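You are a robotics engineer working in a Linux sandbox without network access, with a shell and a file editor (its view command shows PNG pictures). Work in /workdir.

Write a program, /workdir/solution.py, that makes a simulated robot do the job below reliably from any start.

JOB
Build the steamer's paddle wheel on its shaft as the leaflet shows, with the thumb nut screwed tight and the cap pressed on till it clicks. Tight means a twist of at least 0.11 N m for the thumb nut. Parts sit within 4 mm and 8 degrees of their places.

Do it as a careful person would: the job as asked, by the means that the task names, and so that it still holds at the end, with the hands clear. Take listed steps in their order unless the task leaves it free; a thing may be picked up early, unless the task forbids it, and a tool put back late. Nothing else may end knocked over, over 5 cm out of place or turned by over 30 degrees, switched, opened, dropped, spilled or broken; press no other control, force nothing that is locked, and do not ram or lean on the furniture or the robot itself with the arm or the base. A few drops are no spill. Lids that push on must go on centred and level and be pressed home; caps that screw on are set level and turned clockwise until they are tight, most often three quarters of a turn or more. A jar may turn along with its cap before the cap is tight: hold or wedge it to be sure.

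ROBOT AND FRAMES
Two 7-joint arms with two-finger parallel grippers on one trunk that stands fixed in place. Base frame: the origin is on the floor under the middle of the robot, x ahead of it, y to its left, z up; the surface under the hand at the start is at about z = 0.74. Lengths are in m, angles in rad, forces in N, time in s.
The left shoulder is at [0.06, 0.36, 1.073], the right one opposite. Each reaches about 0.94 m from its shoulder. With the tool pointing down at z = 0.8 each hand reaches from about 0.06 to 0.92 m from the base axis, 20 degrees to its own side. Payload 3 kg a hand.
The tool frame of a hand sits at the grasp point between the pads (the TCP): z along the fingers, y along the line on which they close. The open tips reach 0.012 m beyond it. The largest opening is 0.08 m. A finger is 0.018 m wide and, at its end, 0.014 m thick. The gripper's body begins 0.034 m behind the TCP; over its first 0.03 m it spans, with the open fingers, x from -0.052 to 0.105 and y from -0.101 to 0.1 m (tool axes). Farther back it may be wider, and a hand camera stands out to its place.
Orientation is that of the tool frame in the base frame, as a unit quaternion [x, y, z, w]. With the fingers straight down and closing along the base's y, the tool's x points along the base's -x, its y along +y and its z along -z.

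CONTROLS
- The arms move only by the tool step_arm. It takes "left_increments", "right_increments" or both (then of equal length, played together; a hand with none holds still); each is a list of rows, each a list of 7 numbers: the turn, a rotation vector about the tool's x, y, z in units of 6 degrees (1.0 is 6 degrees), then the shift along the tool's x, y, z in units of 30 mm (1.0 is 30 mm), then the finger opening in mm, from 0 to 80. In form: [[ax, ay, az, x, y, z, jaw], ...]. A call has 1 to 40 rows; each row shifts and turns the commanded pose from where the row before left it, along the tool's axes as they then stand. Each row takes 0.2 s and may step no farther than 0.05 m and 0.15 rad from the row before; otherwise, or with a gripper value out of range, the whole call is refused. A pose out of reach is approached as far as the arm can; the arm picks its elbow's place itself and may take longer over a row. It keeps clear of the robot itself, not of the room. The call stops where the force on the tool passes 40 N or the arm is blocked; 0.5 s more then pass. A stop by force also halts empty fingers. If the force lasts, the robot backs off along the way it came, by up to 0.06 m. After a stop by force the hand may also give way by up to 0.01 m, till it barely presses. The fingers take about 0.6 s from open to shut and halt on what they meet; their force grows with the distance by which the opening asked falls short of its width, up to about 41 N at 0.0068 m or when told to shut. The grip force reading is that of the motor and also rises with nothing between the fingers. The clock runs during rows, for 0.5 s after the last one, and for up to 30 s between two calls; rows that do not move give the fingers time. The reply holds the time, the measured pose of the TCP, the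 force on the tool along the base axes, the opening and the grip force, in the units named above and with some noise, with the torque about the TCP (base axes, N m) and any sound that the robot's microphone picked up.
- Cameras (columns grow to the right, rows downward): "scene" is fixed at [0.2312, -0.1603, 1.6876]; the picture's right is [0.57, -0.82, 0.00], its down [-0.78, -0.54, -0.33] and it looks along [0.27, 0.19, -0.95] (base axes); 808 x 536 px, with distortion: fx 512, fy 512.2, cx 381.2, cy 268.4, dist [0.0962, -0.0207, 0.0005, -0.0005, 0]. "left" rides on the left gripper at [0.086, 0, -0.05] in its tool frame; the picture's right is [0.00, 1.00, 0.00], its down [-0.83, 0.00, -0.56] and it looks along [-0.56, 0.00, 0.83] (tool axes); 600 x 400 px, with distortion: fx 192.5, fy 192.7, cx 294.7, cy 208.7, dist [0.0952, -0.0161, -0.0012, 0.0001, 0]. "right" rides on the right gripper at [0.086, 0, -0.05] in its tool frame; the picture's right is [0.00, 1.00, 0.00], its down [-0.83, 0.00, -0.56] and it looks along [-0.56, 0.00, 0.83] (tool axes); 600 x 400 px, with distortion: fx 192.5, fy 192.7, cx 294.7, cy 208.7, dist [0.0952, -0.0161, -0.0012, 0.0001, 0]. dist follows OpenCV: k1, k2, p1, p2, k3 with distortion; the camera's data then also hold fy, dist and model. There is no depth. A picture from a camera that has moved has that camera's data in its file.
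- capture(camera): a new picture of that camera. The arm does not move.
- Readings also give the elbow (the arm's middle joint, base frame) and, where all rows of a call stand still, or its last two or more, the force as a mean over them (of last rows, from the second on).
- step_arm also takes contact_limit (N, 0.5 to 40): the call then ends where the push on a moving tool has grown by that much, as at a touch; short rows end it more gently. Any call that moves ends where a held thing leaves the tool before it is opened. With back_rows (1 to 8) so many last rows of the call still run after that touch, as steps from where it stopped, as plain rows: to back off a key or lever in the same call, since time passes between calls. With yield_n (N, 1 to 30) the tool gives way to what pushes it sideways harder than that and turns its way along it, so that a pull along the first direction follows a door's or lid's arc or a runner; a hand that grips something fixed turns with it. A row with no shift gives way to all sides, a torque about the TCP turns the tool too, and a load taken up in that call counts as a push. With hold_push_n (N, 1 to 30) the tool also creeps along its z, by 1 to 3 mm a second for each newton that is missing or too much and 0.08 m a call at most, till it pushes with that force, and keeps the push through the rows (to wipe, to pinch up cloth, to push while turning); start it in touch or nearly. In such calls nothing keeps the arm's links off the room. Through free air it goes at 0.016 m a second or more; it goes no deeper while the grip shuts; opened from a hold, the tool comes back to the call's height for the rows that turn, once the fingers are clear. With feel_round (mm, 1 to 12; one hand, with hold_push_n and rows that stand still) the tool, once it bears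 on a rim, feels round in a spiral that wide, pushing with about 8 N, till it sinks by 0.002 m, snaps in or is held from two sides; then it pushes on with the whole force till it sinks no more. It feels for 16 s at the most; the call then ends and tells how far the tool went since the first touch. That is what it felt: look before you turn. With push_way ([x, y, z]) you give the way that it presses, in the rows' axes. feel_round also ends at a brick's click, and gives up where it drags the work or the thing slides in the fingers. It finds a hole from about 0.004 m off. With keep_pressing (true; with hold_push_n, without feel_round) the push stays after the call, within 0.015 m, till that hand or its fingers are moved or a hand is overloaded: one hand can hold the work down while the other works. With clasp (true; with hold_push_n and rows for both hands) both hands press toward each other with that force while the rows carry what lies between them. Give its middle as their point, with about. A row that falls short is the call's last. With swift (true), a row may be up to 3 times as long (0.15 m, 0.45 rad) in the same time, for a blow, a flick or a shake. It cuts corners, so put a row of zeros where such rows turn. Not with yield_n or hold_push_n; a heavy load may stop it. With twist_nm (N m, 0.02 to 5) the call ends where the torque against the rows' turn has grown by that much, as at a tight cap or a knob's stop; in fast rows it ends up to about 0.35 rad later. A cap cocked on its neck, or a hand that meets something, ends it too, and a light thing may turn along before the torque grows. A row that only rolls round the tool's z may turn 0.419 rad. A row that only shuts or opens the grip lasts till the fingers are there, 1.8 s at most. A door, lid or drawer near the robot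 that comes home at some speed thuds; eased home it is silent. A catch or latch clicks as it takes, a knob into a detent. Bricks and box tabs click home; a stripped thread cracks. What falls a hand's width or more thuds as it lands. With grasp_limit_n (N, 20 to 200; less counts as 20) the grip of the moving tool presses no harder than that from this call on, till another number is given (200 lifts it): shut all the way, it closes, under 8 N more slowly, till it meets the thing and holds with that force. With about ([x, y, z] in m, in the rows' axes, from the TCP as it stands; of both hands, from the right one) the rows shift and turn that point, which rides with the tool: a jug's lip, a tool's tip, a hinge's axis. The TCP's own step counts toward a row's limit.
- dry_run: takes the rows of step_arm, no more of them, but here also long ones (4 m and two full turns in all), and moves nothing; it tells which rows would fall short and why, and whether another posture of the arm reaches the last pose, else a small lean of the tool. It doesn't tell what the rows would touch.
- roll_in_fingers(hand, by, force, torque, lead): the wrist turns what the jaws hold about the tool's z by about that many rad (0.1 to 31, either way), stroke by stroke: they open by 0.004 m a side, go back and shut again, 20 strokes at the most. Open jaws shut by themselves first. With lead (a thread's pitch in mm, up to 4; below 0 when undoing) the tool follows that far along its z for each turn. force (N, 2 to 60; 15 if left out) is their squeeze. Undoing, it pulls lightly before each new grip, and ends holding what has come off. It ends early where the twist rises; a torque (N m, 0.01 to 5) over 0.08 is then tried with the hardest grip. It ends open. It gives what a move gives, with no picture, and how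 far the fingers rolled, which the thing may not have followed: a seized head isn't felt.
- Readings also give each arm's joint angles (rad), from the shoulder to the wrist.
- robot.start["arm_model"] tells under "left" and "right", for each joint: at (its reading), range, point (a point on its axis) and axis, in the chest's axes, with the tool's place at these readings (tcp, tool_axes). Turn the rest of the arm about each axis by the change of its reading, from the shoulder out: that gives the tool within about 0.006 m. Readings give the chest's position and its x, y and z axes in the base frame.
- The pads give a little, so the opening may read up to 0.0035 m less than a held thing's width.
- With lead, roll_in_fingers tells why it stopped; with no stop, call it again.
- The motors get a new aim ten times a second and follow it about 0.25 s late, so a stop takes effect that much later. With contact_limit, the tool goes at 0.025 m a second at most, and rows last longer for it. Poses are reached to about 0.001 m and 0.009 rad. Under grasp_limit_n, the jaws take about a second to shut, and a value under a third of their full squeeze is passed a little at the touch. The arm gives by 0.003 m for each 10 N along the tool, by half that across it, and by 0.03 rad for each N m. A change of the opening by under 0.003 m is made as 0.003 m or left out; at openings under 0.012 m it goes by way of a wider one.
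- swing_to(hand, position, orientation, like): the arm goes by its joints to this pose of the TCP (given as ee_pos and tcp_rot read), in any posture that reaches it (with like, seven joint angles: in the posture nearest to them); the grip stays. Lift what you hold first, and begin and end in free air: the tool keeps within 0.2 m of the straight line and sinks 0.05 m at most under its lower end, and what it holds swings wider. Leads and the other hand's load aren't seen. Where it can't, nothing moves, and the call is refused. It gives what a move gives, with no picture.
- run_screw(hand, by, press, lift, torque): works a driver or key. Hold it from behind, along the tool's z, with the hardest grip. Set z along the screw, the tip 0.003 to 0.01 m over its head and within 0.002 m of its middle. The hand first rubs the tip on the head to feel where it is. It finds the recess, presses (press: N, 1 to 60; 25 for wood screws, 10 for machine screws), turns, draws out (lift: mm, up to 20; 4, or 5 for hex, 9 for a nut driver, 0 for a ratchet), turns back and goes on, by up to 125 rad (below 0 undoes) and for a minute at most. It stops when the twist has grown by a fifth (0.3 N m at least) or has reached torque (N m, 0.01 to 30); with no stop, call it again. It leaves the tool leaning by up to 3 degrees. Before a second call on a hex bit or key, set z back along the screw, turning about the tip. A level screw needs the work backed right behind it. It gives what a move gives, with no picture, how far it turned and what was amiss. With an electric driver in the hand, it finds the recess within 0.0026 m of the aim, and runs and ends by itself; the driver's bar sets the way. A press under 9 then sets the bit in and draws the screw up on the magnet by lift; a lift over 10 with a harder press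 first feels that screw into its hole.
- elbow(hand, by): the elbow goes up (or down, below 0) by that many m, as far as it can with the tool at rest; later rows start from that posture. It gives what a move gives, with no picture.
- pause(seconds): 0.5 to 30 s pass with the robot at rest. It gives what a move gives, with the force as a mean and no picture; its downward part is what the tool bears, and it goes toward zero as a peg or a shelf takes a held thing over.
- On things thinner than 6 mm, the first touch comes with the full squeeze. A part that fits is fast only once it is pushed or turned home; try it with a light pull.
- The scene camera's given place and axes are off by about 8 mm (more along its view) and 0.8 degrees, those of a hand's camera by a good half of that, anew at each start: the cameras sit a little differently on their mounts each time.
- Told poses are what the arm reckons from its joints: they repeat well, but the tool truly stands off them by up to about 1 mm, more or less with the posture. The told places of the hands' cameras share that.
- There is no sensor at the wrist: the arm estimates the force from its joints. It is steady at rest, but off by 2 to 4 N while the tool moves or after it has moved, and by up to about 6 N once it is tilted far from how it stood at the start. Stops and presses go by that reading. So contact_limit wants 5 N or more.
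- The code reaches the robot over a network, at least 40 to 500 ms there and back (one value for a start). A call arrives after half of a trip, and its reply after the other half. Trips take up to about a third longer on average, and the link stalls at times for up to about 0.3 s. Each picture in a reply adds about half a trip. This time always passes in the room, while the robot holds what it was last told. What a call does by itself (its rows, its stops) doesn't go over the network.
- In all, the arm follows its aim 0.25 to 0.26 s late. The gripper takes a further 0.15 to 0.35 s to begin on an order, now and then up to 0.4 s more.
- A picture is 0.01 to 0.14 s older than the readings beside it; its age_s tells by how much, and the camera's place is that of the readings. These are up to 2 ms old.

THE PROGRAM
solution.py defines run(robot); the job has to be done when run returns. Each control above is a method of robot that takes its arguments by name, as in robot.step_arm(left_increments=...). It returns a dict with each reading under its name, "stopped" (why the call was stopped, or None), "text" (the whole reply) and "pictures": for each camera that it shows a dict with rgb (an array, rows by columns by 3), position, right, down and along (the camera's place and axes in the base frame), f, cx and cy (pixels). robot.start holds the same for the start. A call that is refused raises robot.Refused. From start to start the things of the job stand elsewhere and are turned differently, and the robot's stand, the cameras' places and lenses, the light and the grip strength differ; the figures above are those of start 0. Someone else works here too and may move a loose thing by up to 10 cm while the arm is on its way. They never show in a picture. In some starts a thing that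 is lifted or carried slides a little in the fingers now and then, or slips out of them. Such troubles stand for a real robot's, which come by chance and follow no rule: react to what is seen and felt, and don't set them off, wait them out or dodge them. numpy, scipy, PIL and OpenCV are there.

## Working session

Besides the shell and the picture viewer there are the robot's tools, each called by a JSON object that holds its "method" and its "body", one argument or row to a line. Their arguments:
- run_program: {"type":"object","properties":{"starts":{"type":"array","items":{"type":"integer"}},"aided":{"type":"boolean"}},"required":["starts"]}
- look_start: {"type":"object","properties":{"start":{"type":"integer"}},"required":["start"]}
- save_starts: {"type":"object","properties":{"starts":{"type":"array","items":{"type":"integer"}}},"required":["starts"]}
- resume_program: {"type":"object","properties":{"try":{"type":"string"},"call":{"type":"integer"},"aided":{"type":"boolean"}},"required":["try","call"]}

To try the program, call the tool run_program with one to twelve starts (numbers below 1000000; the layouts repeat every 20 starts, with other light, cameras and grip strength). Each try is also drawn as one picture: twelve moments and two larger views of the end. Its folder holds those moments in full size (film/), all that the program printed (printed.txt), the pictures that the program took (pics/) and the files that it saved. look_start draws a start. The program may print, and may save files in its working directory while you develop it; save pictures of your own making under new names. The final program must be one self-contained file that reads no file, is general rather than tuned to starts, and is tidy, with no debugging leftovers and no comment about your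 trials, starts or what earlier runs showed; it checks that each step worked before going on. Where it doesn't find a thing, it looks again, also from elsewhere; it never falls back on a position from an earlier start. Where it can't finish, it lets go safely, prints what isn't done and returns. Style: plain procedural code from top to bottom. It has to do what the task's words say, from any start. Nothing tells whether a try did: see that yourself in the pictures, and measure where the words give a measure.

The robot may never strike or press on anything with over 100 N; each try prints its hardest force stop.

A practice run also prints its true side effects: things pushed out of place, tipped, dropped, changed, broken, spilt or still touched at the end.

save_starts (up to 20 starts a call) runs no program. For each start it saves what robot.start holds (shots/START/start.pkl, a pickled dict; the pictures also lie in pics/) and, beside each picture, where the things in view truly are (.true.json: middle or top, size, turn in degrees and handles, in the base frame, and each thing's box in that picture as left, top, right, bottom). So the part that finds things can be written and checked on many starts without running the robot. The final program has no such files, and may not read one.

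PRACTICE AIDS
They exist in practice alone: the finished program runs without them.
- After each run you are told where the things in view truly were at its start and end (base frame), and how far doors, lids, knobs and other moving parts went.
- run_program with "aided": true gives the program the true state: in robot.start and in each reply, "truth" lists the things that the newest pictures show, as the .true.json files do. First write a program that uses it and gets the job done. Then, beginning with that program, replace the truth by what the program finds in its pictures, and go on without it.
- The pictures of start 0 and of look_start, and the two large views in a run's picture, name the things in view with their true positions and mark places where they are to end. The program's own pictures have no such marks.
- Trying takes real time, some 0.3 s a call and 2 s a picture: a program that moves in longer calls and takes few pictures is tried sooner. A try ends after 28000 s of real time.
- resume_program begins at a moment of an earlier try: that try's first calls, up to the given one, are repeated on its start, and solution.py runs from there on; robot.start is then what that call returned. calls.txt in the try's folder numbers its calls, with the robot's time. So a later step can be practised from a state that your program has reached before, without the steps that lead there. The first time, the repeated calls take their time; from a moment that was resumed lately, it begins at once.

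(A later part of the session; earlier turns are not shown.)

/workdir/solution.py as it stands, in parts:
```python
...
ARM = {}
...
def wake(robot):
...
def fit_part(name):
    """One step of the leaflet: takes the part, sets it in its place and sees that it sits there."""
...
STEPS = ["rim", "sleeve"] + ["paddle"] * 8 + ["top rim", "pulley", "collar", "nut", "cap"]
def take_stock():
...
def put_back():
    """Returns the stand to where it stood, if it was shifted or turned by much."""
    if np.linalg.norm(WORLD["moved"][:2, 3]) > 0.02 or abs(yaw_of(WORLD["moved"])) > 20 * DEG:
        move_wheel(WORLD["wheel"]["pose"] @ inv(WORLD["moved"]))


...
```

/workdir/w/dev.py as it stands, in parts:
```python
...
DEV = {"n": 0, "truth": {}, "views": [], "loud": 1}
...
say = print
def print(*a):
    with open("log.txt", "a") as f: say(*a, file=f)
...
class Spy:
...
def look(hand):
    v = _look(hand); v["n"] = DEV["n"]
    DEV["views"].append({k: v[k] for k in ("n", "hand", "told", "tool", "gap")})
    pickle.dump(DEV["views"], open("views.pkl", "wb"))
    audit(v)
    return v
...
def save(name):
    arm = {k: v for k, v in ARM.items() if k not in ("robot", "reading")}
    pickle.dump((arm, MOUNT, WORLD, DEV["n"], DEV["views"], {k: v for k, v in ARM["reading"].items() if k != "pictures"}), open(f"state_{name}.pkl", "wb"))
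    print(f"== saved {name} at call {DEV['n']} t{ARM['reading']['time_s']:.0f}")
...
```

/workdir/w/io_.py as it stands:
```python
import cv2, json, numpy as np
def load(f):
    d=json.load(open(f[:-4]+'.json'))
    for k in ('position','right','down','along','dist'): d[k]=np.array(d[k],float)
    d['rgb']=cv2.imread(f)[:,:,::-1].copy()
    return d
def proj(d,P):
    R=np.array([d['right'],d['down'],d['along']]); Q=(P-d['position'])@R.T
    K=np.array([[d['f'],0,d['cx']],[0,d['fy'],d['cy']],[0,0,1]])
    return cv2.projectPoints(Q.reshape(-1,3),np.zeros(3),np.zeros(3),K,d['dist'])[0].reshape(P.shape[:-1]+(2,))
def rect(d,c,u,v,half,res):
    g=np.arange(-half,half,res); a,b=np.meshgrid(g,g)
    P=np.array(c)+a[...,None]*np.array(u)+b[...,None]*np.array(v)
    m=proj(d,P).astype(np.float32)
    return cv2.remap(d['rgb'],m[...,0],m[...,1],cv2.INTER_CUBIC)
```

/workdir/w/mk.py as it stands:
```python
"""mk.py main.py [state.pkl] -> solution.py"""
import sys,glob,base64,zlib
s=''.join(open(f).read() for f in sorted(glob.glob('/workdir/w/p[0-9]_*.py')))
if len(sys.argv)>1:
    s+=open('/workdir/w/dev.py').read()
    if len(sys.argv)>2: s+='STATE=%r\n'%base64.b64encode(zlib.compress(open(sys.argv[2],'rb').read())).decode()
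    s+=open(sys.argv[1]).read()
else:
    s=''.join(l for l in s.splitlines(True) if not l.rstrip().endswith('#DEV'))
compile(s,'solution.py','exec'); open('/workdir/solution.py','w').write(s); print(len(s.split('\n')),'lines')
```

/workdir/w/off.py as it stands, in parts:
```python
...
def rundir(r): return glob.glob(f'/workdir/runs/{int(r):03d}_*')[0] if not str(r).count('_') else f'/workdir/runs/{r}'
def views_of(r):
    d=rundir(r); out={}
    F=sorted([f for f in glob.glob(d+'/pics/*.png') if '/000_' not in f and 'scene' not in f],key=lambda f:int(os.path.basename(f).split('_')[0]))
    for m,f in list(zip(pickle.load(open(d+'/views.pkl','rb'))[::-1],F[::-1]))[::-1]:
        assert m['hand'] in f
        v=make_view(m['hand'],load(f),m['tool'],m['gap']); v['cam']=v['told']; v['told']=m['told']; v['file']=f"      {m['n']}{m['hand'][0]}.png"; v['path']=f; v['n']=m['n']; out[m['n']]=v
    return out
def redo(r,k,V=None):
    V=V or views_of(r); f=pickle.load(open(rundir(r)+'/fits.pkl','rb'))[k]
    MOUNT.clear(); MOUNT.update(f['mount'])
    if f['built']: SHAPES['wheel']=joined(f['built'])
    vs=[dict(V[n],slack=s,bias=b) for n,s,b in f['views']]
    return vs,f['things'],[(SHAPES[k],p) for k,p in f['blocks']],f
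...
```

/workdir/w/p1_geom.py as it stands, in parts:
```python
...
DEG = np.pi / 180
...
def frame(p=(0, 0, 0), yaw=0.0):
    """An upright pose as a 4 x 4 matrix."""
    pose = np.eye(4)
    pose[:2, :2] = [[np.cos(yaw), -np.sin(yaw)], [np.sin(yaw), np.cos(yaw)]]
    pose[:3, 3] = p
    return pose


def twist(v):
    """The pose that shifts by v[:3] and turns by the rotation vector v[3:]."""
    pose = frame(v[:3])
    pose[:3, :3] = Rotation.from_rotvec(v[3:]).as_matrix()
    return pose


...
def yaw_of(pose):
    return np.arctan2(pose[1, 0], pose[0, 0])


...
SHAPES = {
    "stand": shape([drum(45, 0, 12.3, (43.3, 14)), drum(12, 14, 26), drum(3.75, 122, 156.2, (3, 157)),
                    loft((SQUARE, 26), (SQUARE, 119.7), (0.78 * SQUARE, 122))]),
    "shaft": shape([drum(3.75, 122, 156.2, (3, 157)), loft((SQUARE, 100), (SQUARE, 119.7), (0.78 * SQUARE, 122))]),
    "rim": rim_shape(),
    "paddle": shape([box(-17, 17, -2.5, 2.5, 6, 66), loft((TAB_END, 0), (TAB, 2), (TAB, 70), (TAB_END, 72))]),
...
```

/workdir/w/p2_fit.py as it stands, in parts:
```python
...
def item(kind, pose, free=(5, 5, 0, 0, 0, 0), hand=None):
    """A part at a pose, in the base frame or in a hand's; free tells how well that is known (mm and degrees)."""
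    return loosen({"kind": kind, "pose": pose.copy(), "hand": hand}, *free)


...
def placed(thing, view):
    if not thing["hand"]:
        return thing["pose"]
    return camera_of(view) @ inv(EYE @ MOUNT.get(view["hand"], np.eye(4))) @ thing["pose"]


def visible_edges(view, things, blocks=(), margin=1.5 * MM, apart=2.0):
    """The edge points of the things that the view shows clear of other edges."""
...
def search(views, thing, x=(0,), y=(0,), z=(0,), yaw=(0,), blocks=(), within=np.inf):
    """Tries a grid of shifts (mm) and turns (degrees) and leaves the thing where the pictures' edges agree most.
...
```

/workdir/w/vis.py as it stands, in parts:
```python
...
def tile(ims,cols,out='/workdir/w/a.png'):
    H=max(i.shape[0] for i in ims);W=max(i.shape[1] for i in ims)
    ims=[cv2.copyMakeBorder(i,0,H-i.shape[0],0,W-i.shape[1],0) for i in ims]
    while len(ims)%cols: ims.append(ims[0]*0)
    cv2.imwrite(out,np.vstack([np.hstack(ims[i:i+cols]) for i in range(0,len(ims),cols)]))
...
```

{"method": "run_program", "body": {
  "starts": [0,1,2,3],
  "aided": true
}}

```text
start 0: the program crashed; ended at 5 s after 6 calls; force stops 0; side effects: none; picture: runs/019_start0/film.png
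truly, at the start (base frame, m): wheel shaft stand middle [0.503, 0.006, 0.827], turned -46.0 degrees; wheel rim middle [0.465, 0.251, 0.758], turned -93.0 degrees; wheel rim middle [0.608, 0.236, 0.758], turned -83.0 degrees; spacer sleeve middle [0.514, 0.104, 0.773], turned 153.0 degrees; paddle board middle [0.432, -0.166, 0.787], turned -93.0 degrees; paddle board middle [0.492, -0.169, 0.787], turned -93.0 degrees; paddle board middle [0.552, -0.172, 0.787], turned -93.0 degrees; paddle board middle [0.612, -0.175, 0.787], turned -93.0 degrees; paddle board middle [0.429, -0.238, 0.787], turned -93.0 degrees; paddle board middle [0.489, -0.241, 0.787], turned -93.0 degrees; paddle board middle [0.549, -0.244, 0.787], turned -93.0 degrees; paddle board middle [0.609, -0.247, 0.787], turned -93.0 degrees; belt pulley middle [0.652, 0.051, 0.755], turned 119.0 degrees; thrust collar middle [0.398, 0.072, 0.754], turned -35.0 degrees; thumb nut middle [0.614, -0.131, 0.756], turned -5.0 degrees; shaft cap middle [0.582, 0.128, 0.757], turned -81.0 degrees
truly, at the end (base frame, m): wheel shaft stand middle [0.503, 0.006, 0.827], turned -46.0 degrees; wheel rim middle [0.465, 0.251, 0.758], turned -93.0 degrees; wheel rim middle [0.608, 0.236, 0.758], turned -83.0 degrees; spacer sleeve middle [0.514, 0.104, 0.773], turned 153.0 degrees; paddle board middle [0.432, -0.166, 0.787], turned -93.0 degrees; paddle board middle [0.492, -0.169, 0.787], turned -93.0 degrees; paddle board middle [0.552, -0.172, 0.787], turned -93.0 degrees; paddle board middle [0.612, -0.175, 0.787], turned -93.0 degrees; paddle board middle [0.429, -0.238, 0.787], turned -93.0 degrees; paddle board middle [0.489, -0.241, 0.787], turned -93.0 degrees; paddle board middle [0.549, -0.244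, 0.787], turned -93.0 degrees; paddle board middle [0.609, -0.247, 0.787], turned -93.0 degrees; belt pulley middle [0.652, 0.051, 0.755], turned 119.0 degrees; thrust collar middle [0.398, 0.072, 0.754], turned -35.0 degrees; thumb nut middle [0.614, -0.131, 0.756], turned -5.0 degrees; shaft cap middle [0.582, 0.128, 0.757], turned -81.0 degrees
Traceback (most recent call last):
  File "solution.py", line 1254, in run
    take_stock(); save('stock')
    ~~~~~~~~~~^^
  File "solution.py", line 1168, in take_stock
    views = survey()
  File "solution.py", line 805, in survey
    board = WORLD["board"] = find_board(views)
                             ~~~~~~~~~~^^^^^^^
  File "solution.py", line 722, in find_board
    fit(views, [board], reaches=(14, 10, 6), mount=(4, 0.5))
    ~~~^^^^^^^^^^^^^^^^^^^^^^^^^^^^^^^^^^^^^^^^^^^^^^^^^^^^^
  File "solution.py", line 1221, in fit
    DEV.setdefault("fits", []).append({"views": [(v["n"], v["slack"], v["bias"]) for v in views], "before": before, "things": [dict(t) for t in things], "built": list(WORLD["built"]), "mount": dict(MOUNT), "kw": kw,
                                                                                                                                                                       ~~~~~^^^^^^^^^
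KeyError: 'built'

start 1: the program crashed; ended at 7 s after 6 calls; force stops 0; side effects: none; picture: runs/019_start1/film.png
truly, at the start (base frame, m): wheel shaft stand middle [0.634, 0.162, 0.827], turned 9.0 degrees; wheel rim middle [0.472, 0.377, 0.758], turned -89.0 degrees; wheel rim middle [0.64, 0.369, 0.758], turned 79.0 degrees; spacer sleeve middle [0.472, 0.252, 0.773], turned -21.0 degrees; paddle board middle [0.509, -0.06, 0.787], turned -89.0 degrees; paddle board middle [0.569, -0.059, 0.787], turned -89.0 degrees; paddle board middle [0.629, -0.059, 0.787], turned -89.0 degrees; paddle board middle [0.689, -0.058, 0.787], turned -89.0 degrees; paddle board middle [0.51, -0.132, 0.787], turned -89.0 degrees; paddle board middle [0.57, -0.131, 0.787], turned -89.0 degrees; paddle board middle [0.63, -0.131, 0.787], turned -89.0 degrees; paddle board middle [0.69, -0.13, 0.787], turned -89.0 degrees; belt pulley middle [0.487, 0.092, 0.755], turned 146.0 degrees; thrust collar middle [0.642, 0.246, 0.754], turned 14.0 degrees; thumb nut middle [0.464, 0.157, 0.756], turned -10.0 degrees; shaft cap middle [0.524, 0.16, 0.757], turned -133.0 degrees
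truly, at the end (base frame, m): wheel shaft stand middle [0.634, 0.162, 0.827], turned 9.0 degrees; wheel rim middle [0.472, 0.377, 0.758], turned -89.0 degrees; wheel rim middle [0.64, 0.369, 0.758], turned 79.0 degrees; spacer sleeve middle [0.472, 0.252, 0.773], turned -21.0 degrees; paddle board middle [0.509, -0.06, 0.787], turned -89.0 degrees; paddle board middle [0.569, -0.059, 0.787], turned -89.0 degrees; paddle board middle [0.629, -0.059, 0.787], turned -89.0 degrees; paddle board middle [0.689, -0.058, 0.787], turned -89.0 degrees; paddle board middle [0.51, -0.132, 0.787], turned -89.0 degrees; paddle board middle [0.57, -0.131, 0.787], turned -89.0 degrees; paddle board middle [0.63, -0.131, 0.787], turned -89.0 degrees; paddle board middle [0.69, -0.13, 0.787], turned -89.0 degrees; belt pulley middle [0.487, 0.092, 0.755], turned 146.0 degrees; thrust collar middle [0.642, 0.246, 0.754], turned 14.0 degrees; thumb nut middle [0.464, 0.157, 0.756], turned -10.0 degrees; shaft cap middle [0.524, 0.16, 0.757], turned -133.0 degrees
Traceback (most recent call last):
  File "solution.py", line 1254, in run
    take_stock(); save('stock')
    ~~~~~~~~~~^^
  File "solution.py", line 1168, in take_stock
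    views = survey()
  File "solution.py", line 805, in survey
    board = WORLD["board"] = find_board(views)
                             ~~~~~~~~~~^^^^^^^
  File "solution.py", line 722, in find_board
    fit(views, [board], reaches=(14, 10, 6), mount=(4, 0.5))
    ~~~^^^^^^^^^^^^^^^^^^^^^^^^^^^^^^^^^^^^^^^^^^^^^^^^^^^^^
  File "solution.py", line 1221, in fit
    DEV.setdefault("fits", []).append({"views": [(v["n"], v["slack"], v["bias"]) for v in views], "before": before, "things": [dict(t) for t in things], "built": list(WORLD["built"]), "mount": dict(MOUNT), "kw": kw,
                                                                                                                                                                       ~~~~~^^^^^^^^^
KeyError: 'built'

start 2: the program crashed; ended at 6 s after 6 calls; force stops 0; side effects: none; picture: runs/019_start2/film.png
truly, at the start (base frame, m): wheel shaft stand middle [0.455, -0.045, 0.827], turned -118.0 degrees; wheel rim middle [0.379, 0.13, 0.758], turned 30.0 degrees; wheel rim middle [0.569, 0.177, 0.758], turned -86.0 degrees; spacer sleeve middle [0.379, -0.166, 0.773], turned -144.0 degrees; paddle board middle [0.37, -0.214, 0.787], turned -96.0 degrees; paddle board middle [0.43, -0.22, 0.787], turned -96.0 degrees; paddle board middle [0.49, -0.227, 0.787], turned -96.0 degrees; paddle board middle [0.549, -0.233, 0.787], turned -96.0 degrees; paddle board middle [0.363, -0.286, 0.787], turned -96.0 degrees; paddle board middle [0.422, -0.292, 0.787], turned -96.0 degrees; paddle board middle [0.482, -0.298, 0.787], turned -96.0 degrees; paddle board middle [0.542, -0.305, 0.787], turned -96.0 degrees; belt pulley middle [0.345, -0.105, 0.755], turned -10.0 degrees; thrust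 collar middle [0.547, -0.144, 0.754], turned -123.0 degrees; thumb nut middle [0.608, -0.043, 0.756], turned -174.0 degrees; shaft cap middle [0.426, -0.165, 0.757], turned 136.0 degrees
truly, at the end (base frame, m): wheel shaft stand middle [0.455, -0.045, 0.827], turned -118.0 degrees; wheel rim middle [0.379, 0.13, 0.758], turned 30.0 degrees; wheel rim middle [0.569, 0.177, 0.758], turned -86.0 degrees; spacer sleeve middle [0.379, -0.166, 0.773], turned -144.0 degrees; paddle board middle [0.37, -0.214, 0.787], turned -96.0 degrees; paddle board middle [0.43, -0.22, 0.787], turned -96.0 degrees; paddle board middle [0.49, -0.227, 0.787], turned -96.0 degrees; paddle board middle [0.549, -0.233, 0.787], turned -96.0 degrees; paddle board middle [0.363, -0.286, 0.787], turned -96.0 degrees; paddle board middle [0.422, -0.292, 0.787], turned -96.0 degrees; paddle board middle [0.482, -0.298, 0.787], turned -96.0 degrees; paddle board middle [0.542, -0.305, 0.787], turned -96.0 degrees; belt pulley middle [0.345, -0.105, 0.755], turned -10.0 degrees; thrust collar middle [0.547, -0.144, 0.754], turned -123.0 degrees; thumb nut middle [0.608, -0.043, 0.756], turned -174.0 degrees; shaft cap middle [0.426, -0.165, 0.757], turned 136.0 degrees
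Traceback (most recent call last):
  File "solution.py", line 1254, in run
    take_stock(); save('stock')
    ~~~~~~~~~~^^
  File "solution.py", line 1168, in take_stock
    views = survey()
  File "solution.py", line 805, in survey
    board = WORLD["board"] = find_board(views)
                             ~~~~~~~~~~^^^^^^^
  File "solution.py", line 722, in find_board
    fit(views, [board], reaches=(14, 10, 6), mount=(4, 0.5))
    ~~~^^^^^^^^^^^^^^^^^^^^^^^^^^^^^^^^^^^^^^^^^^^^^^^^^^^^^
  File "solution.py", line 1221, in fit
    DEV.setdefault("fits", []).append({"views": [(v["n"], v["slack"], v["bias"]) for v in views], "before": before, "things": [dict(t) for t in things], "built": list(WORLD["built"]), "mount": dict(MOUNT), "kw": kw,
                                                                                                                                                                       ~~~~~^^^^^^^^^
KeyError: 'built'

start 3: the program crashed; ended at 5 s after 6 calls; force stops 0; side effects: none; picture: runs/019_start3/film.png
truly, at the start (base frame, m): wheel shaft stand middle [0.569, -0.021, 0.827], turned 83.0 degrees; wheel rim middle [0.547, 0.192, 0.758], turned -90.0 degrees; wheel rim middle [0.701, 0.197, 0.758], turned -6.0 degrees; spacer sleeve middle [0.708, -0.092, 0.773], turned -114.0 degrees; paddle board middle [0.535, -0.226, 0.787], turned -90.0 degrees; paddle board middle [0.595, -0.226, 0.787], turned -90.0 degrees; paddle board middle [0.655, -0.226, 0.787], turned -90.0 degrees; paddle board middle [0.715, -0.226, 0.787], turned -90.0 degrees; paddle board middle [0.535, -0.298, 0.787], turned -90.0 degrees; paddle board middle [0.595, -0.298, 0.787], turned -90.0 degrees; paddle board middle [0.655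, -0.298, 0.787], turned -90.0 degrees; paddle board middle [0.715, -0.298, 0.787], turned -90.0 degrees; belt pulley middle [0.739, 0.055, 0.755], turned -14.0 degrees; thrust collar middle [0.751, -0.071, 0.754], turned -29.0 degrees; thumb nut middle [0.652, -0.026, 0.756], turned -105.0 degrees; shaft cap middle [0.503, 0.073, 0.757], turned 127.0 degrees
truly, at the end (base frame, m): wheel shaft stand middle [0.569, -0.021, 0.827], turned 83.0 degrees; wheel rim middle [0.547, 0.192, 0.758], turned -90.0 degrees; wheel rim middle [0.701, 0.197, 0.758], turned -6.0 degrees; spacer sleeve middle [0.708, -0.092, 0.773], turned -114.0 degrees; paddle board middle [0.535, -0.226, 0.787], turned -90.0 degrees; paddle board middle [0.595, -0.226, 0.787], turned -90.0 degrees; paddle board middle [0.655, -0.226, 0.787], turned -90.0 degrees; paddle board middle [0.715, -0.226, 0.787], turned -90.0 degrees; paddle board middle [0.535, -0.298, 0.787], turned -90.0 degrees; paddle board middle [0.595, -0.298, 0.787], turned -90.0 degrees; paddle board middle [0.655, -0.298, 0.787], turned -90.0 degrees; paddle board middle [0.715, -0.298, 0.787], turned -90.0 degrees; belt pulley middle [0.739, 0.055, 0.755], turned -14.0 degrees; thrust collar middle [0.751, -0.071, 0.754], turned -29.0 degrees; thumb nut middle [0.652, -0.026, 0.756], turned -105.0 degrees; shaft cap middle [0.503, 0.073, 0.757], turned 127.0 degrees
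Traceback (most recent call last):
  File "solution.py", line 1254, in run
    take_stock(); save('stock')
    ~~~~~~~~~~^^
  File "solution.py", line 1168, in take_stock
    views = survey()
  File "solution.py", line 805, in survey
    board = WORLD["board"] = find_board(views)
                             ~~~~~~~~~~^^^^^^^
  File "solution.py", line 722, in find_board
    fit(views, [board], reaches=(14, 10, 6), mount=(4, 0.5))
    ~~~^^^^^^^^^^^^^^^^^^^^^^^^^^^^^^^^^^^^^^^^^^^^^^^^^^^^^
  File "solution.py", line 1221, in fit
    DEV.setdefault("fits", []).append({"views": [(v["n"], v["slack"], v["bias"]) for v in views], "before": before, "things": [dict(t) for t in things], "built": list(WORLD["built"]), "mount": dict(MOUNT), "kw": kw,
                                                                                                                                                                       ~~~~~^^^^^^^^^
KeyError: 'built'
```

```bash
cd /workdir/w; sed -i 's/list(WORLD\["built"\])/list(WORLD.get("built", []))/' dev.py; cat > m5.py <<'E'

def run(robot):
    wake(Spy(robot)); DEV['loud']=1; name='stock'
    try:
        take_stock(); save('stock')
        for n,name in enumerate(STEPS):
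            fit_part(name); save(f'{n}')
        put_back(); save('end'); say('done')
    except (Setback,Unfinished,robot.Refused) as e:
        print('STOP',repr(e)); say('STOP',name,repr(e)); save('stop'); look(ARM['busy'])
    except Exception:
        import traceback; say(traceback.format_exc()[-500:])
E
python3 mk.py m5.py; python3 -m pyflakes ../solution.py 2>&1 | head
```

```text
1262 lines
python3.13: No module named pyflakes
```

{"method": "run_program", "body": {
  "starts": [1],
  "aided": true
}}

```text
start 1: the program ran to its end; ended at 760 s after 379 calls; force stops 0; side effects: none; picture: runs/020_start1/film.png
truly, at the start (base frame, m): wheel shaft stand middle [0.634, 0.162, 0.827], turned 9.0 degrees; wheel rim middle [0.472, 0.377, 0.758], turned -89.0 degrees; wheel rim middle [0.64, 0.369, 0.758], turned 79.0 degrees; spacer sleeve middle [0.472, 0.252, 0.773], turned -21.0 degrees; paddle board middle [0.509, -0.06, 0.787], turned -89.0 degrees; paddle board middle [0.569, -0.059, 0.787], turned -89.0 degrees; paddle board middle [0.629, -0.059, 0.787], turned -89.0 degrees; paddle board middle [0.689, -0.058, 0.787], turned -89.0 degrees; paddle board middle [0.51, -0.132, 0.787], turned -89.0 degrees; paddle board middle [0.57, -0.131, 0.787], turned -89.0 degrees; paddle board middle [0.63, -0.131, 0.787], turned -89.0 degrees; paddle board middle [0.69, -0.13, 0.787], turned -89.0 degrees; belt pulley middle [0.487, 0.092, 0.755], turned 146.0 degrees; thrust collar middle [0.642, 0.246, 0.754], turned 14.0 degrees; thumb nut middle [0.464, 0.157, 0.756], turned -10.0 degrees; shaft cap middle [0.524, 0.16, 0.757], turned -133.0 degrees
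truly, at the end (base frame, m): wheel shaft stand middle [0.635, 0.163, 0.827], turned 6.0 degrees; wheel rim middle [0.635, 0.162, 0.85], turned 8.0 degrees; wheel rim middle [0.635, 0.162, 0.784], turned 8.0 degrees; spacer sleeve middle [0.635, 0.162, 0.817], turned -26.0 degrees; paddle board middle [0.673, 0.133, 0.811], turned -37.0 degrees; paddle board middle [0.629, 0.21, 0.811], turned 98.0 degrees; paddle board middle [0.597, 0.192, 0.811], turned 143.0 degrees; paddle board middle [0.637, 0.114, 0.811], turned -82.0 degrees; paddle board middle [0.682, 0.169, 0.811], turned 8.0 degrees; paddle board middle [0.664, 0.2, 0.811], turned 53.0 degrees; paddle board middle [0.588, 0.156, 0.811], turned -173.0 degrees; paddle board middle [0.606, 0.124, 0.811], turned -127.0 degrees; belt pulley middle [0.635, 0.163, 0.865], turned 7.0 degrees; thrust collar middle [0.635, 0.162, 0.876], turned 173.0 degrees; thumb nut middle [0.635, 0.163, 0.889], turned 148.0 degrees; shaft cap middle [0.635, 0.163, 0.905], turned 54.0 degrees
done
```

```bash
cd /workdir/runs/020_start1; grep -v "^ fit\|^#\|^==" log.txt | cut -c1-150 | head -80; grep "^#" log.txt | grep -v "contact_limit': [78]}.*gf[0-9]* *$" | cut -c1-250; grep "^ fit" log.txt | tail -n +40 | grep -o "| [a-z]* [in]*\|m[01]\.[0-9]*" | paste - - | awk '{k=$2 $3; sub(/m.*/,"",k); v=substr($NF,2); if(!(k in m)||v<m[k])m[k]=v} END{for(k in m)printf "%s %s; ",k,m[k]}'
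```

```text
  grasp rim left 0.0 [326.8   0. ]
  lowered rim 104.5 of 105.0
  TRUTH #47 rim at [634. 161. 784.] off [ -0.   -1.  -80.4] tilt 0
  on wheel [ 0.5 -0.4 -0.6  0.1  0.3 -0.6] 83.1
  grasp sleeve left 0.2 [300.   0.]
  lowered sleeve 76.5 of 76.0
  TRUTH #67 sleeve at [634. 161. 817.] off [ -1.    0.5 -33.8] tilt 0
  on wheel [ 0.2 -0.7 -1.6  0.5  0.7  0. ] 94.9
  grasp paddle right 0.9 [90.7 18. ]
  TRUTH #84 paddle held at [604. 121. 831.] off [-1.1 -2.1 -1.5] tilt 0
  lowered paddle 26.1 of 26.0
  on wheel [-0.4  0.1 -0.4 -0.1 -0.5 -0.5] 86.9
  grasp paddle right 0.9 [90.7 18. ]
  lowered paddle 25.9 of 26.0
  on wheel [-0.3 -0.2  0.  -0.1  0.6 -0.1] 87.2
  grasp paddle right 0.9 [90.7 18. ]
  TRUTH #122 paddle held at [587. 153. 846.] off [ 0.2 -1.4 -2.5] tilt 0
  lowered paddle 25.6 of 26.0
  on wheel [-0.2 -0.1 -0.9  0.  -0.8 -0.6] 98.4
  grasp paddle right 0.9 [90.7 18. ]
  lowered paddle 25.9 of 26.0
  TRUTH #149 paddle at [646. 115. 811.] off [ 4.9  0.2 -0.9] tilt 8
  on wheel [ 0.3  0.1  0.2  0.   0.2 -1. ] 83.8
  grasp paddle right 1.0 [90.7 18. ]
  move wheel right [0. 0. 0.] -180.0
  TRUTH #162 paddle at [622. 208. 811.] off [-5.2 -0.8 -2.1] tilt 8
  lowered paddle 26.4 of 26.0
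  TRUTH #181 paddle at [631. 210. 811.] off [ 4.6  1.2 -1.3] tilt 8
  on wheel [-0.3 -0.  -0.4 -0.1 -0.6 -0.2] 92.6
  grasp paddle right 1.0 [90.7 18. ]
  lowered paddle 26.9 of 26.0
  on wheel [ 0.2 -0.6  0.3 -0.3 -0.3  0.1] 92.6
  grasp paddle right 1.1 [90.7 18. ]
  lowered paddle 26.1 of 26.0
  on wheel [-0.1  0.  -0.5 -0.  -0.3 -0.2] 97.6
  grasp paddle right 1.1 [90.7 18. ]
  lowered paddle 26.6 of 26.0
  TRUTH #241 paddle at [630. 210. 811.] off [ 3.7  0.9 -0.7] tilt 8
  on wheel [ 0.1  0.2  0.2  0.1  0.2 -0.7] 87.1
  grasp rim left 0.7 [338.7   0. ]
  lowered rim 106.0 of 105.0
  TRUTH #263 rim at [635. 161. 850.] off [  0.7  -1.  -14.3] tilt 0
  on wheel [0.2 0.1 0.2 0.1 0.3 0.2] 84.8
  grasp pulley left 0.1 [247.6   0. ]
  lowered pulley 111.5 of 110.5
  on wheel [-0.8 -0.1 -0.8  0.9 -1.6  0.7] 86.6
  move wheel left [ 53.7 -53.7   0. ] 0.0
  TRUTH #296 paddle at [685. 156. 811.] off [ 3.3  1.7 -2.8] tilt 9
  grasp collar left 0.1 [315.   0.]
  lowered collar 121.9 of 122.0
  on wheel [ 0.2 -0.4 -1.   0.1  0.   0. ] 91.2
  grasp nut left 0.3 [315.   0.]
  lowered nut 140.4 of 139.5
  TRUTH #341 paddle at [689. 157. 811.] off [ 7.7  2.7 -0.9] tilt 8
  TRUTH #341 paddle at [642. 103. 811.] off [-0.3  4.2 -0.9] tilt 0
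  TRUTH #341 paddle at [659.  71. 811.] off [-2.9  3.2 -0.9] tilt 0
  tighten 5 -3.6
  TRUTH #343 paddle at [659. 144. 811.] off [ 6.5  6.  -1. ] tilt 0
  TRUTH #343 paddle at [684.  59. 811.] off [-11.3  -1.3  -1. ] tilt 0
  TRUTH #343 paddle at [719.  70. 811.] off [-8.4 -8.  -1. ] tilt 0
  TRUTH #343 paddle at [698. 155. 811.] off [13.3 -0.7 -1. ] tilt 8
  TRUTH #343 paddle at [641. 112. 811.] off [-1.3  9.3 -1. ] tilt 0
  TRUTH #343 paddle at [652.  77. 811.] off [-8.   6.5 -1. ] tilt 0
  TRUTH #343 paddle at [736. 102. 811.] off [ -1.7 -11.3  -1. ] tilt 0
  TRUTH #343 paddle at [726. 137. 811.] off [ 6.  -8.4 -1. ] tilt 0
  tighten -10 -15.7
  on wheel [ 0.2 -0.1  1.1  0.7 -0.2  0. ] 83.1
  grasp cap left 0.1 [300.   0.]
  lowered cap 149.3 of 149.5
  cap 12 147.9
  on wheel [ 0.4 -0.7 -0.7 -0.4 -0.   0. ] 83.0
  move wheel left [-54.8  54.9  -0. ] -165.2
  TRUTH #379 paddle at [637. 114. 811.] off [-5.9 -1.4 -3.3] tilt 8
#332 t526 step_arm l {'contact_limit': 7} p[690.1 106.5 907.7] F[ 1.6 -0.2  2.1] Tz0.28 gap25.8 gf21 stopped in row 5 (left hand): the force on the tool changed by as much as w
#335 t591 roll_in_fingers l {'by': 25, 'lead': 1.25, 'force': 15, 'torque': 0.16} p[689.4 107.3 903.3] F[ 1.6 -0.8  0.5] Tz0.03 gap40.6 gf0  fingers rolled: 18.675 strokes: 7
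#336 t651 roll_in_fingers l {'by': 25, 'lead': 1.25, 'force': 15, 'torque': 0.16} p[689.3 107.  899.1] F[ 2.7 -0.4  1.1] Tz-0.08 gap40.5 gf0  fingers rolled: 15.708 strokes: 6
#337 t684 roll_in_fingers l {'by': 25, 'lead': 1.25, 'force': 15, 'torque': 0.16} p[689.3 106.5 897.9] F[ 2.1  1.4 -0.4] Tz-0.07 gap39.5 gf0 the twist at the wrist rose to the torque asked for fingers rolled: 3.211 strokes: 4 stopped: the twist at th
#364 t730 step_arm l {'contact_limit': 12} p[689.7 106.3 913.2] F[ 0.6 -0.4 -0.1] Tz0.20 gap14.7 gf21 stopped in row 6 (left hand): the force on the tool changed by as much as w heard: snap
paddlein 0.90; cap 0.83; nut 0.83; shaft 0.78; wheel 0.71; nutin 0.98; sleevein 0.84; pulley 0.82; pulleyin 0.83; capin 0.78; paddle 0.83; ri 0.81; collarin 0.77; collar 0.78; sleeve 0.95; 
```

View /workdir/runs/020_start1/film.png

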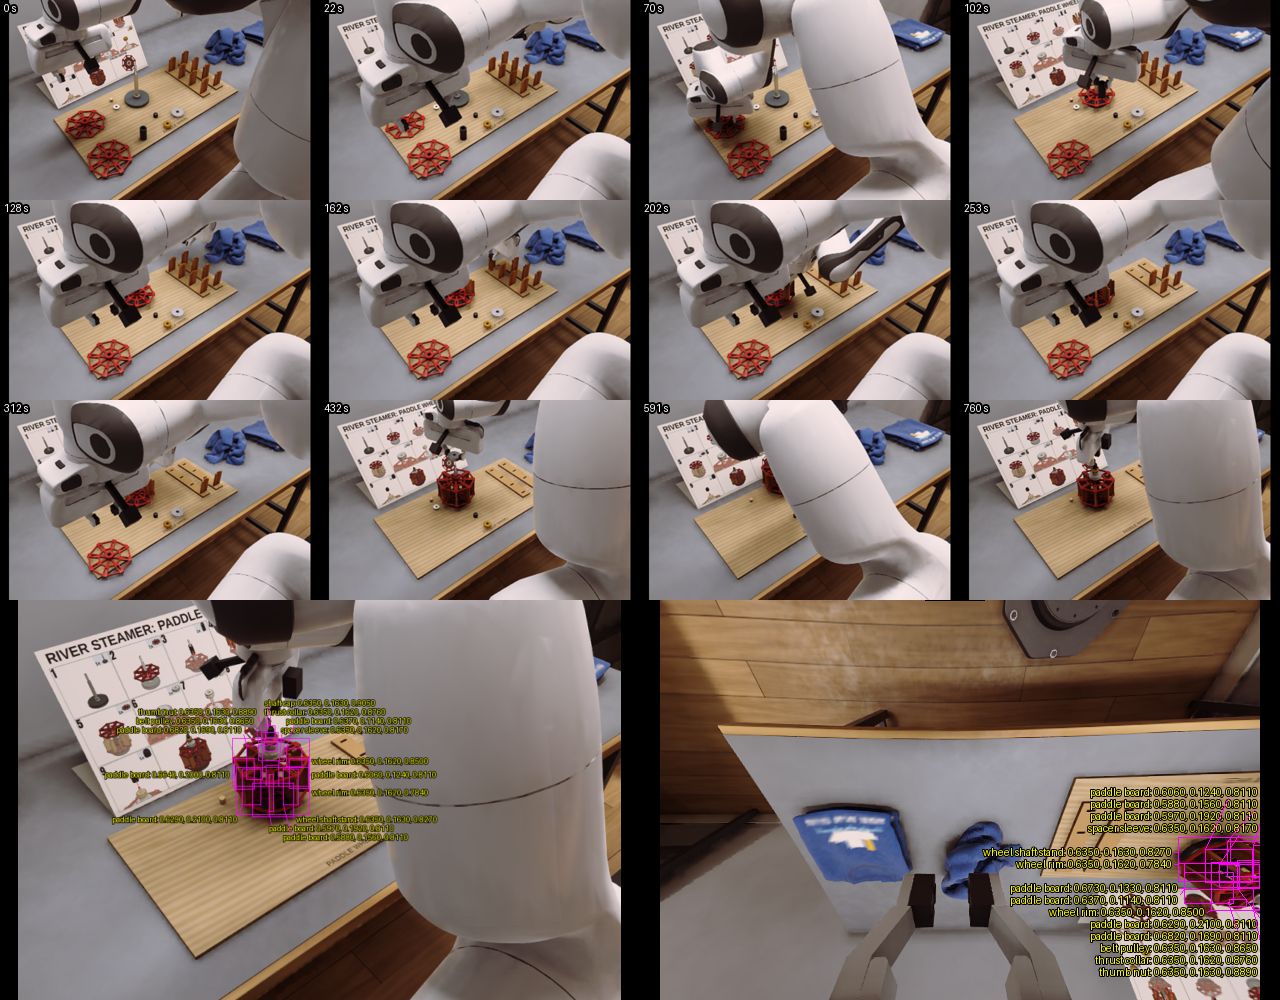

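```bash
cd /workdir/runs/020_start1; ls -l --time-style=+%T state_* | awk '{printf "%s %s; ", $6,$7}'; grep "^==" log.txt | awk '{printf "%s:%s/%s ",$3,$6,$7}'; echo; ls -l --time-style=+%T pics | sed -n '2,4p;60,62p'; grep -n "" log.txt | sed -n '/saved 4 /,/saved 5 /p' | cut -c1-200; nproc; uptime
cd /workdir/w; cat > t34.py <<'E'
from off import *
V=views_of(sys.argv[1]); ns=[n for n in V if int(sys.argv[2])<=n<=int(sys.argv[3])]
ims=[]
for n in ns:
    im=V[n]['rgb'][:,:,::-1]; g=min(2.5,220/np.percentile(im,99)); im=np.clip(im*max(g,1),0,255).astype(np.uint8)
    if len(sys.argv)>5: im=cv2.resize(im[60:360,150:450],None,fx=1.5,fy=1.5,interpolation=cv2.INTER_CUBIC)
    im=im.copy(); cv2.putText(im,str(n),(4,18),0,.6,(255,255,0),2); ims.append(im)
tile(ims,int(sys.argv[4]))
E
python3 t34.py 20 128 149 3 z
```

```text
19:35:12 state_0.pkl; 19:35:55 state_1.pkl; 19:44:09 state_10.pkl; 19:45:01 state_11.pkl; 19:46:40 state_12.pkl; 19:53:31 state_13.pkl; 19:54:27 state_14.pkl; 19:36:44 state_2.pkl; 19:37:29 state_3.pkl; 19:38:17 state_4.pkl; 19:39:10 state_5.pkl; 19:40:47 state_6.pkl; 19:41:28 state_7.pkl; 19:42:17 state_8.pkl; 19:43:16 state_9.pkl; 19:55:34 state_end.pkl; 19:34:19 state_stock.pkl; stock:28/t39 0:47/t88 1:67/t117 2:89/t149 3:109/t177 4:129/t206 5:149/t237 6:181/t294 7:201/t321 8:221/t349 9:241/t382 10:263/t416 11:283/t445 12:315/t499 13:346/t702 14:367/t733 end:379/t759 
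-rw-r--r-- 1 agent agent    274 00:00:00 000_left.json
-rw-r--r-- 1 agent agent 334774 00:00:00 000_left.png
-rw-r--r-- 1 agent agent    276 00:00:00 000_right.json
-rw-r--r-- 1 agent agent    279 00:00:00 127_right.json
-rw-r--r-- 1 agent agent 287858 00:00:00 127_right.png
-rw-r--r-- 1 agent agent    280 00:00:00 132_right.json
99:== saved 4 at call 129 t206
100:  grasp paddle right 0.9 [90.7 18. ]
101: fit64 [133] | paddle [629.5 -58.3 752.6] y90.7 d[-0.  -0.7 -0.1  0.   0.  -1.5] m0.90 n204
102:#135 t217 step_arm r {'contact_limit': 8} p[629.4 -58.1 816.8] F[-0.3 -0.5  0.5] Tz0.28 gap16.6 gf0 
103: fit65 [133, 136] | paddle [629.6 -57.9 752.1] y-89.4 d[-0.4  0.  -0.6 -0.   0.  -0.1] m0.83 n477
104: fit66 [142] | wheel [633.5 162.2 749.7] y8.9 d[ 0.8 -0.9 -1.  -0.  -0.  -0. ] m0.79 n1716 | paddle in [ 20.    0.1  61.7  27.7   0.1 177.1] d[ 0.2  0.2 -0.6  0.3  0.1  0.6] m0.92 n182
105: fit67 [142, 144] | wheel [633.7 162.2 749.9] y8.9 d[ 0.2 -0.   0.1  0.  -0.   0. ] m0.81 n3277 | paddle in [ 19.9   0.   61.8  27.6  -0.1 177. ] d[-0.2  0.1 -0.1  0.1  0.   0.1] m0.92 n352
106:#146 t234 step_arm r {'contact_limit': 7} p[594.5 189.9 840.7] F[ 1.2 -0.3 -0.2] Tz0.08 gap4.6 gf21 
107:  lowered paddle 25.9 of 26.0
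108:  TRUTH #149 paddle at [646. 115. 811.] off [ 4.9  0.2 -0.9] tilt 8
109: fit68 [149] | wheel [633.5 161.9 749.8] y9.0 d[-0.2 -0.3 -0.   0.  -0.   0. ] m0.78 n1862 | paddle [594.4 190.2 776. ] y143.0 d[ 0.2  0.5  0.2  0.   0.2 -1. ] m0.84 n203
110:  on wheel [ 0.3  0.1  0.2  0.   0.2 -1. ] 83.8
111:== saved 5 at call 149 t237
2
 19:56:49 up  2:55,  0 users,  load average: 0.04, 0.07, 0.15
```

View /workdir/w/a.png

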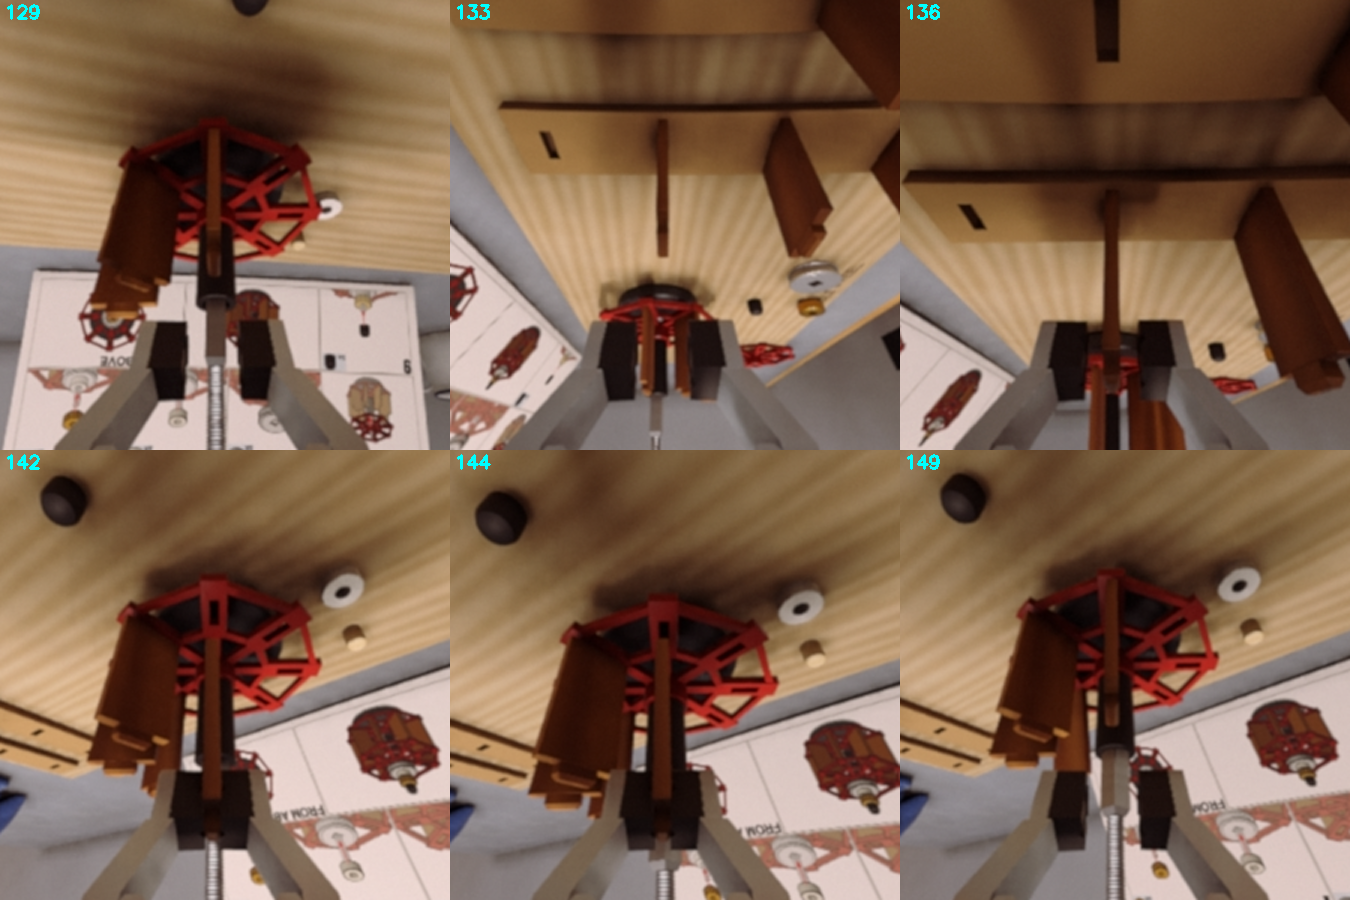

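```bash
cd /workdir/w; cat > t35.py <<'E'
from off import *
r=sys.argv[1]; V=views_of(r); F=pickle.load(open(rundir(r)+'/fits.pkl','rb')); done=set()
for k,f in enumerate(F):
    n=f['views'][-1][0]
    if f['things'][0]['kind']!='wheel' or not int(sys.argv[2])<=n<=int(sys.argv[3]) or n in done: continue
    done.add(n); vs,th,bl,f=redo(r,k,V); v=vs[-1]; W=th[0]['pose']; out=f"{n}:"
    B=f['built']
    for i,(kind,seat) in enumerate(B):
        if kind!='paddle': continue
        blocks=[(SHAPES[kk],W@s) for j,(kk,s) in enumerate(B) if j!=i]+[(SHAPES[t['kind']],placed(t,v)) for t in th[1:]]
        sc=[]
        for lean in np.arange(-10,10.1,1):
            it=item('paddle',W@seat@frame((0,0,.005))@twist([0,0,0,lean*DEG,0,0])@frame((0,0,-.005)))
            sc.append(search([v],it,blocks=blocks)[0])
        n_=len(visible_edges(v,[it],blocks)['uv'])
        out+=f" [{yaw_of(W@seat)/DEG:.0f}: {np.argmax(sc)-10} {max(sc):.2f}/{sc[10]:.2f} n{n_}]"
    print(out)
E
python3 t35.py 20 100 270; python3 t34.py 20 102 129 3 z
```

```text
102: [-126: 0 0.40/0.40 n222]
104: [-126: 0 0.40/0.40 n239]
109: [-126: 0 0.40/0.40 n217]
122: [-126: -1 0.35/0.34 n277] [-81: 0 0.37/0.37 n93]
124: [-126: 0 0.37/0.37 n243] [-81: 3 0.27/0.23 n74]
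129: [-126: 0 0.35/0.35 n276] [-81: 1 0.34/0.33 n97]
142: [-126: 0 0.38/0.38 n94] [-81: -1 0.47/0.45 n116] [-171: 0 0.41/0.41 n276]
144: [-126: 0 0.46/0.46 n75] [-81: -2 0.45/0.41 n51] [-171: 0 0.42/0.42 n248]
149: [-126: 0 0.40/0.40 n98] [-81: -8 0.52/0.35 n90] [-171: 0 0.44/0.44 n276]
153: [-126: 0 0.33/0.33 n244] [-81: -8 0.28/0.10 n212] [-171: 0 0.34/0.34 n27] [144: 1 0.35/0.34 n208]
162: [55: 1 0.32/0.32 n241] [100: -8 0.33/0.07 n212] [10: 9 0.36/0.33 n33] [-35: 0 0.38/0.38 n204]
174: [55: -10 0.00/0.00 n0] [100: -8 0.45/0.25 n144] [10: 0 0.43/0.43 n158] [-35: 0 0.39/0.39 n206]
176: [55: -10 0.00/0.00 n0] [100: -8 0.49/0.27 n104] [10: 1 0.36/0.34 n73] [-35: 0 0.37/0.37 n201]
181: [55: 9 0.02/0.00 n52] [100: 7 0.63/0.38 n139] [10: 0 0.45/0.45 n128] [-35: 0 0.38/0.38 n206]
194: [55: -2 0.47/0.36 n110] [100: -10 0.00/0.00 n0] [10: 0 0.42/0.42 n93] [-35: 0 0.36/0.36 n277] [-125: 0 0.42/0.42 n217]
196: [55: -3 0.39/0.27 n47] [100: -10 0.00/0.00 n0] [10: 0 0.46/0.46 n73] [-35: 0 0.40/0.40 n245] [-125: 0 0.42/0.42 n240]
201: [55: -2 0.49/0.40 n86] [100: -5 0.42/0.00 n37] [10: 0 0.41/0.41 n98] [-35: 0 0.36/0.36 n276] [-125: 0 0.45/0.45 n214]
214: [55: 1 0.31/0.31 n99] [100: 8 0.44/0.24 n200] [10: -10 0.00/0.00 n0] [-35: -2 0.47/0.46 n110] [-125: 0 0.37/0.37 n277] [-80: 0 0.27/0.27 n91]
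216: [55: 2 0.27/0.25 n63] [100: 8 0.47/0.23 n186] [10: -10 0.00/0.00 n0] [-35: 2 0.37/0.34 n46] [-125: 0 0.39/0.39 n243] [-80: 0 0.31/0.31 n71]
221: [55: -1 0.34/0.32 n92] [100: 9 0.43/0.21 n174] [10: 6 0.55/0.00 n51] [-35: 0 0.47/0.47 n82] [-125: 0 0.35/0.35 n276] [-80: 0 0.24/0.24 n98]
234: [55: 0 0.42/0.42 n106] [100: 9 0.39/0.15 n221] [10: 1 0.35/0.32 n99] [-35: -10 0.00/0.00 n0] [-125: -1 0.37/0.36 n94] [-80: -1 0.48/0.47 n110] [-170: 0 0.42/0.42 n276]
236: [55: 0 0.52/0.52 n88] [100: 9 0.35/0.16 n240] [10: 2 0.35/0.34 n62] [-35: -10 0.00/0.00 n0] [-125: -1 0.46/0.45 n72] [-80: -2 0.43/0.41 n45] [-170: 0 0.43/0.43 n244]
241: [55: -1 0.40/0.40 n90] [100: 10 0.36/0.15 n223] [10: -1 0.41/0.36 n93] [-35: 9 0.31/0.00 n43] [-125: 0 0.33/0.33 n98] [-80: -1 0.47/0.46 n89] [-170: 0 0.42/0.42 n276]
256: [55: 0 0.26/0.26 n168] [100: 8 0.30/-0.01 n200] [10: 5 0.58/0.55 n21] [-35: -1 0.29/0.28 n15] [-125: 0 0.45/0.45 n91] [-80: 3 0.60/0.50 n9] [-170: 1 0.35/0.32 n79] [145: 0 0.55/0.55 n49]
258: [55: 0 0.28/0.28 n133] [100: 9 0.23/-0.01 n190] [10: 8 0.50/0.41 n9] [-35: 0 0.33/0.33 n45] [-125: 0 0.57/0.57 n51] [-80: -5 0.08/0.00 n0] [-170: -2 0.41/0.40 n84] [145: 0 0.33/0.33 n19]
263: [55: 2 0.45/0.35 n112] [100: 8 0.40/0.23 n198] [10: 2 0.49/0.14 n33] [-35: 0 0.57/0.57 n55] [-125: 2 0.46/0.43 n40] [-80: 2 0.54/0.00 n21] [-170: -2 0.53/0.52 n76] [145: 0 0.63/0.63 n92]
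```

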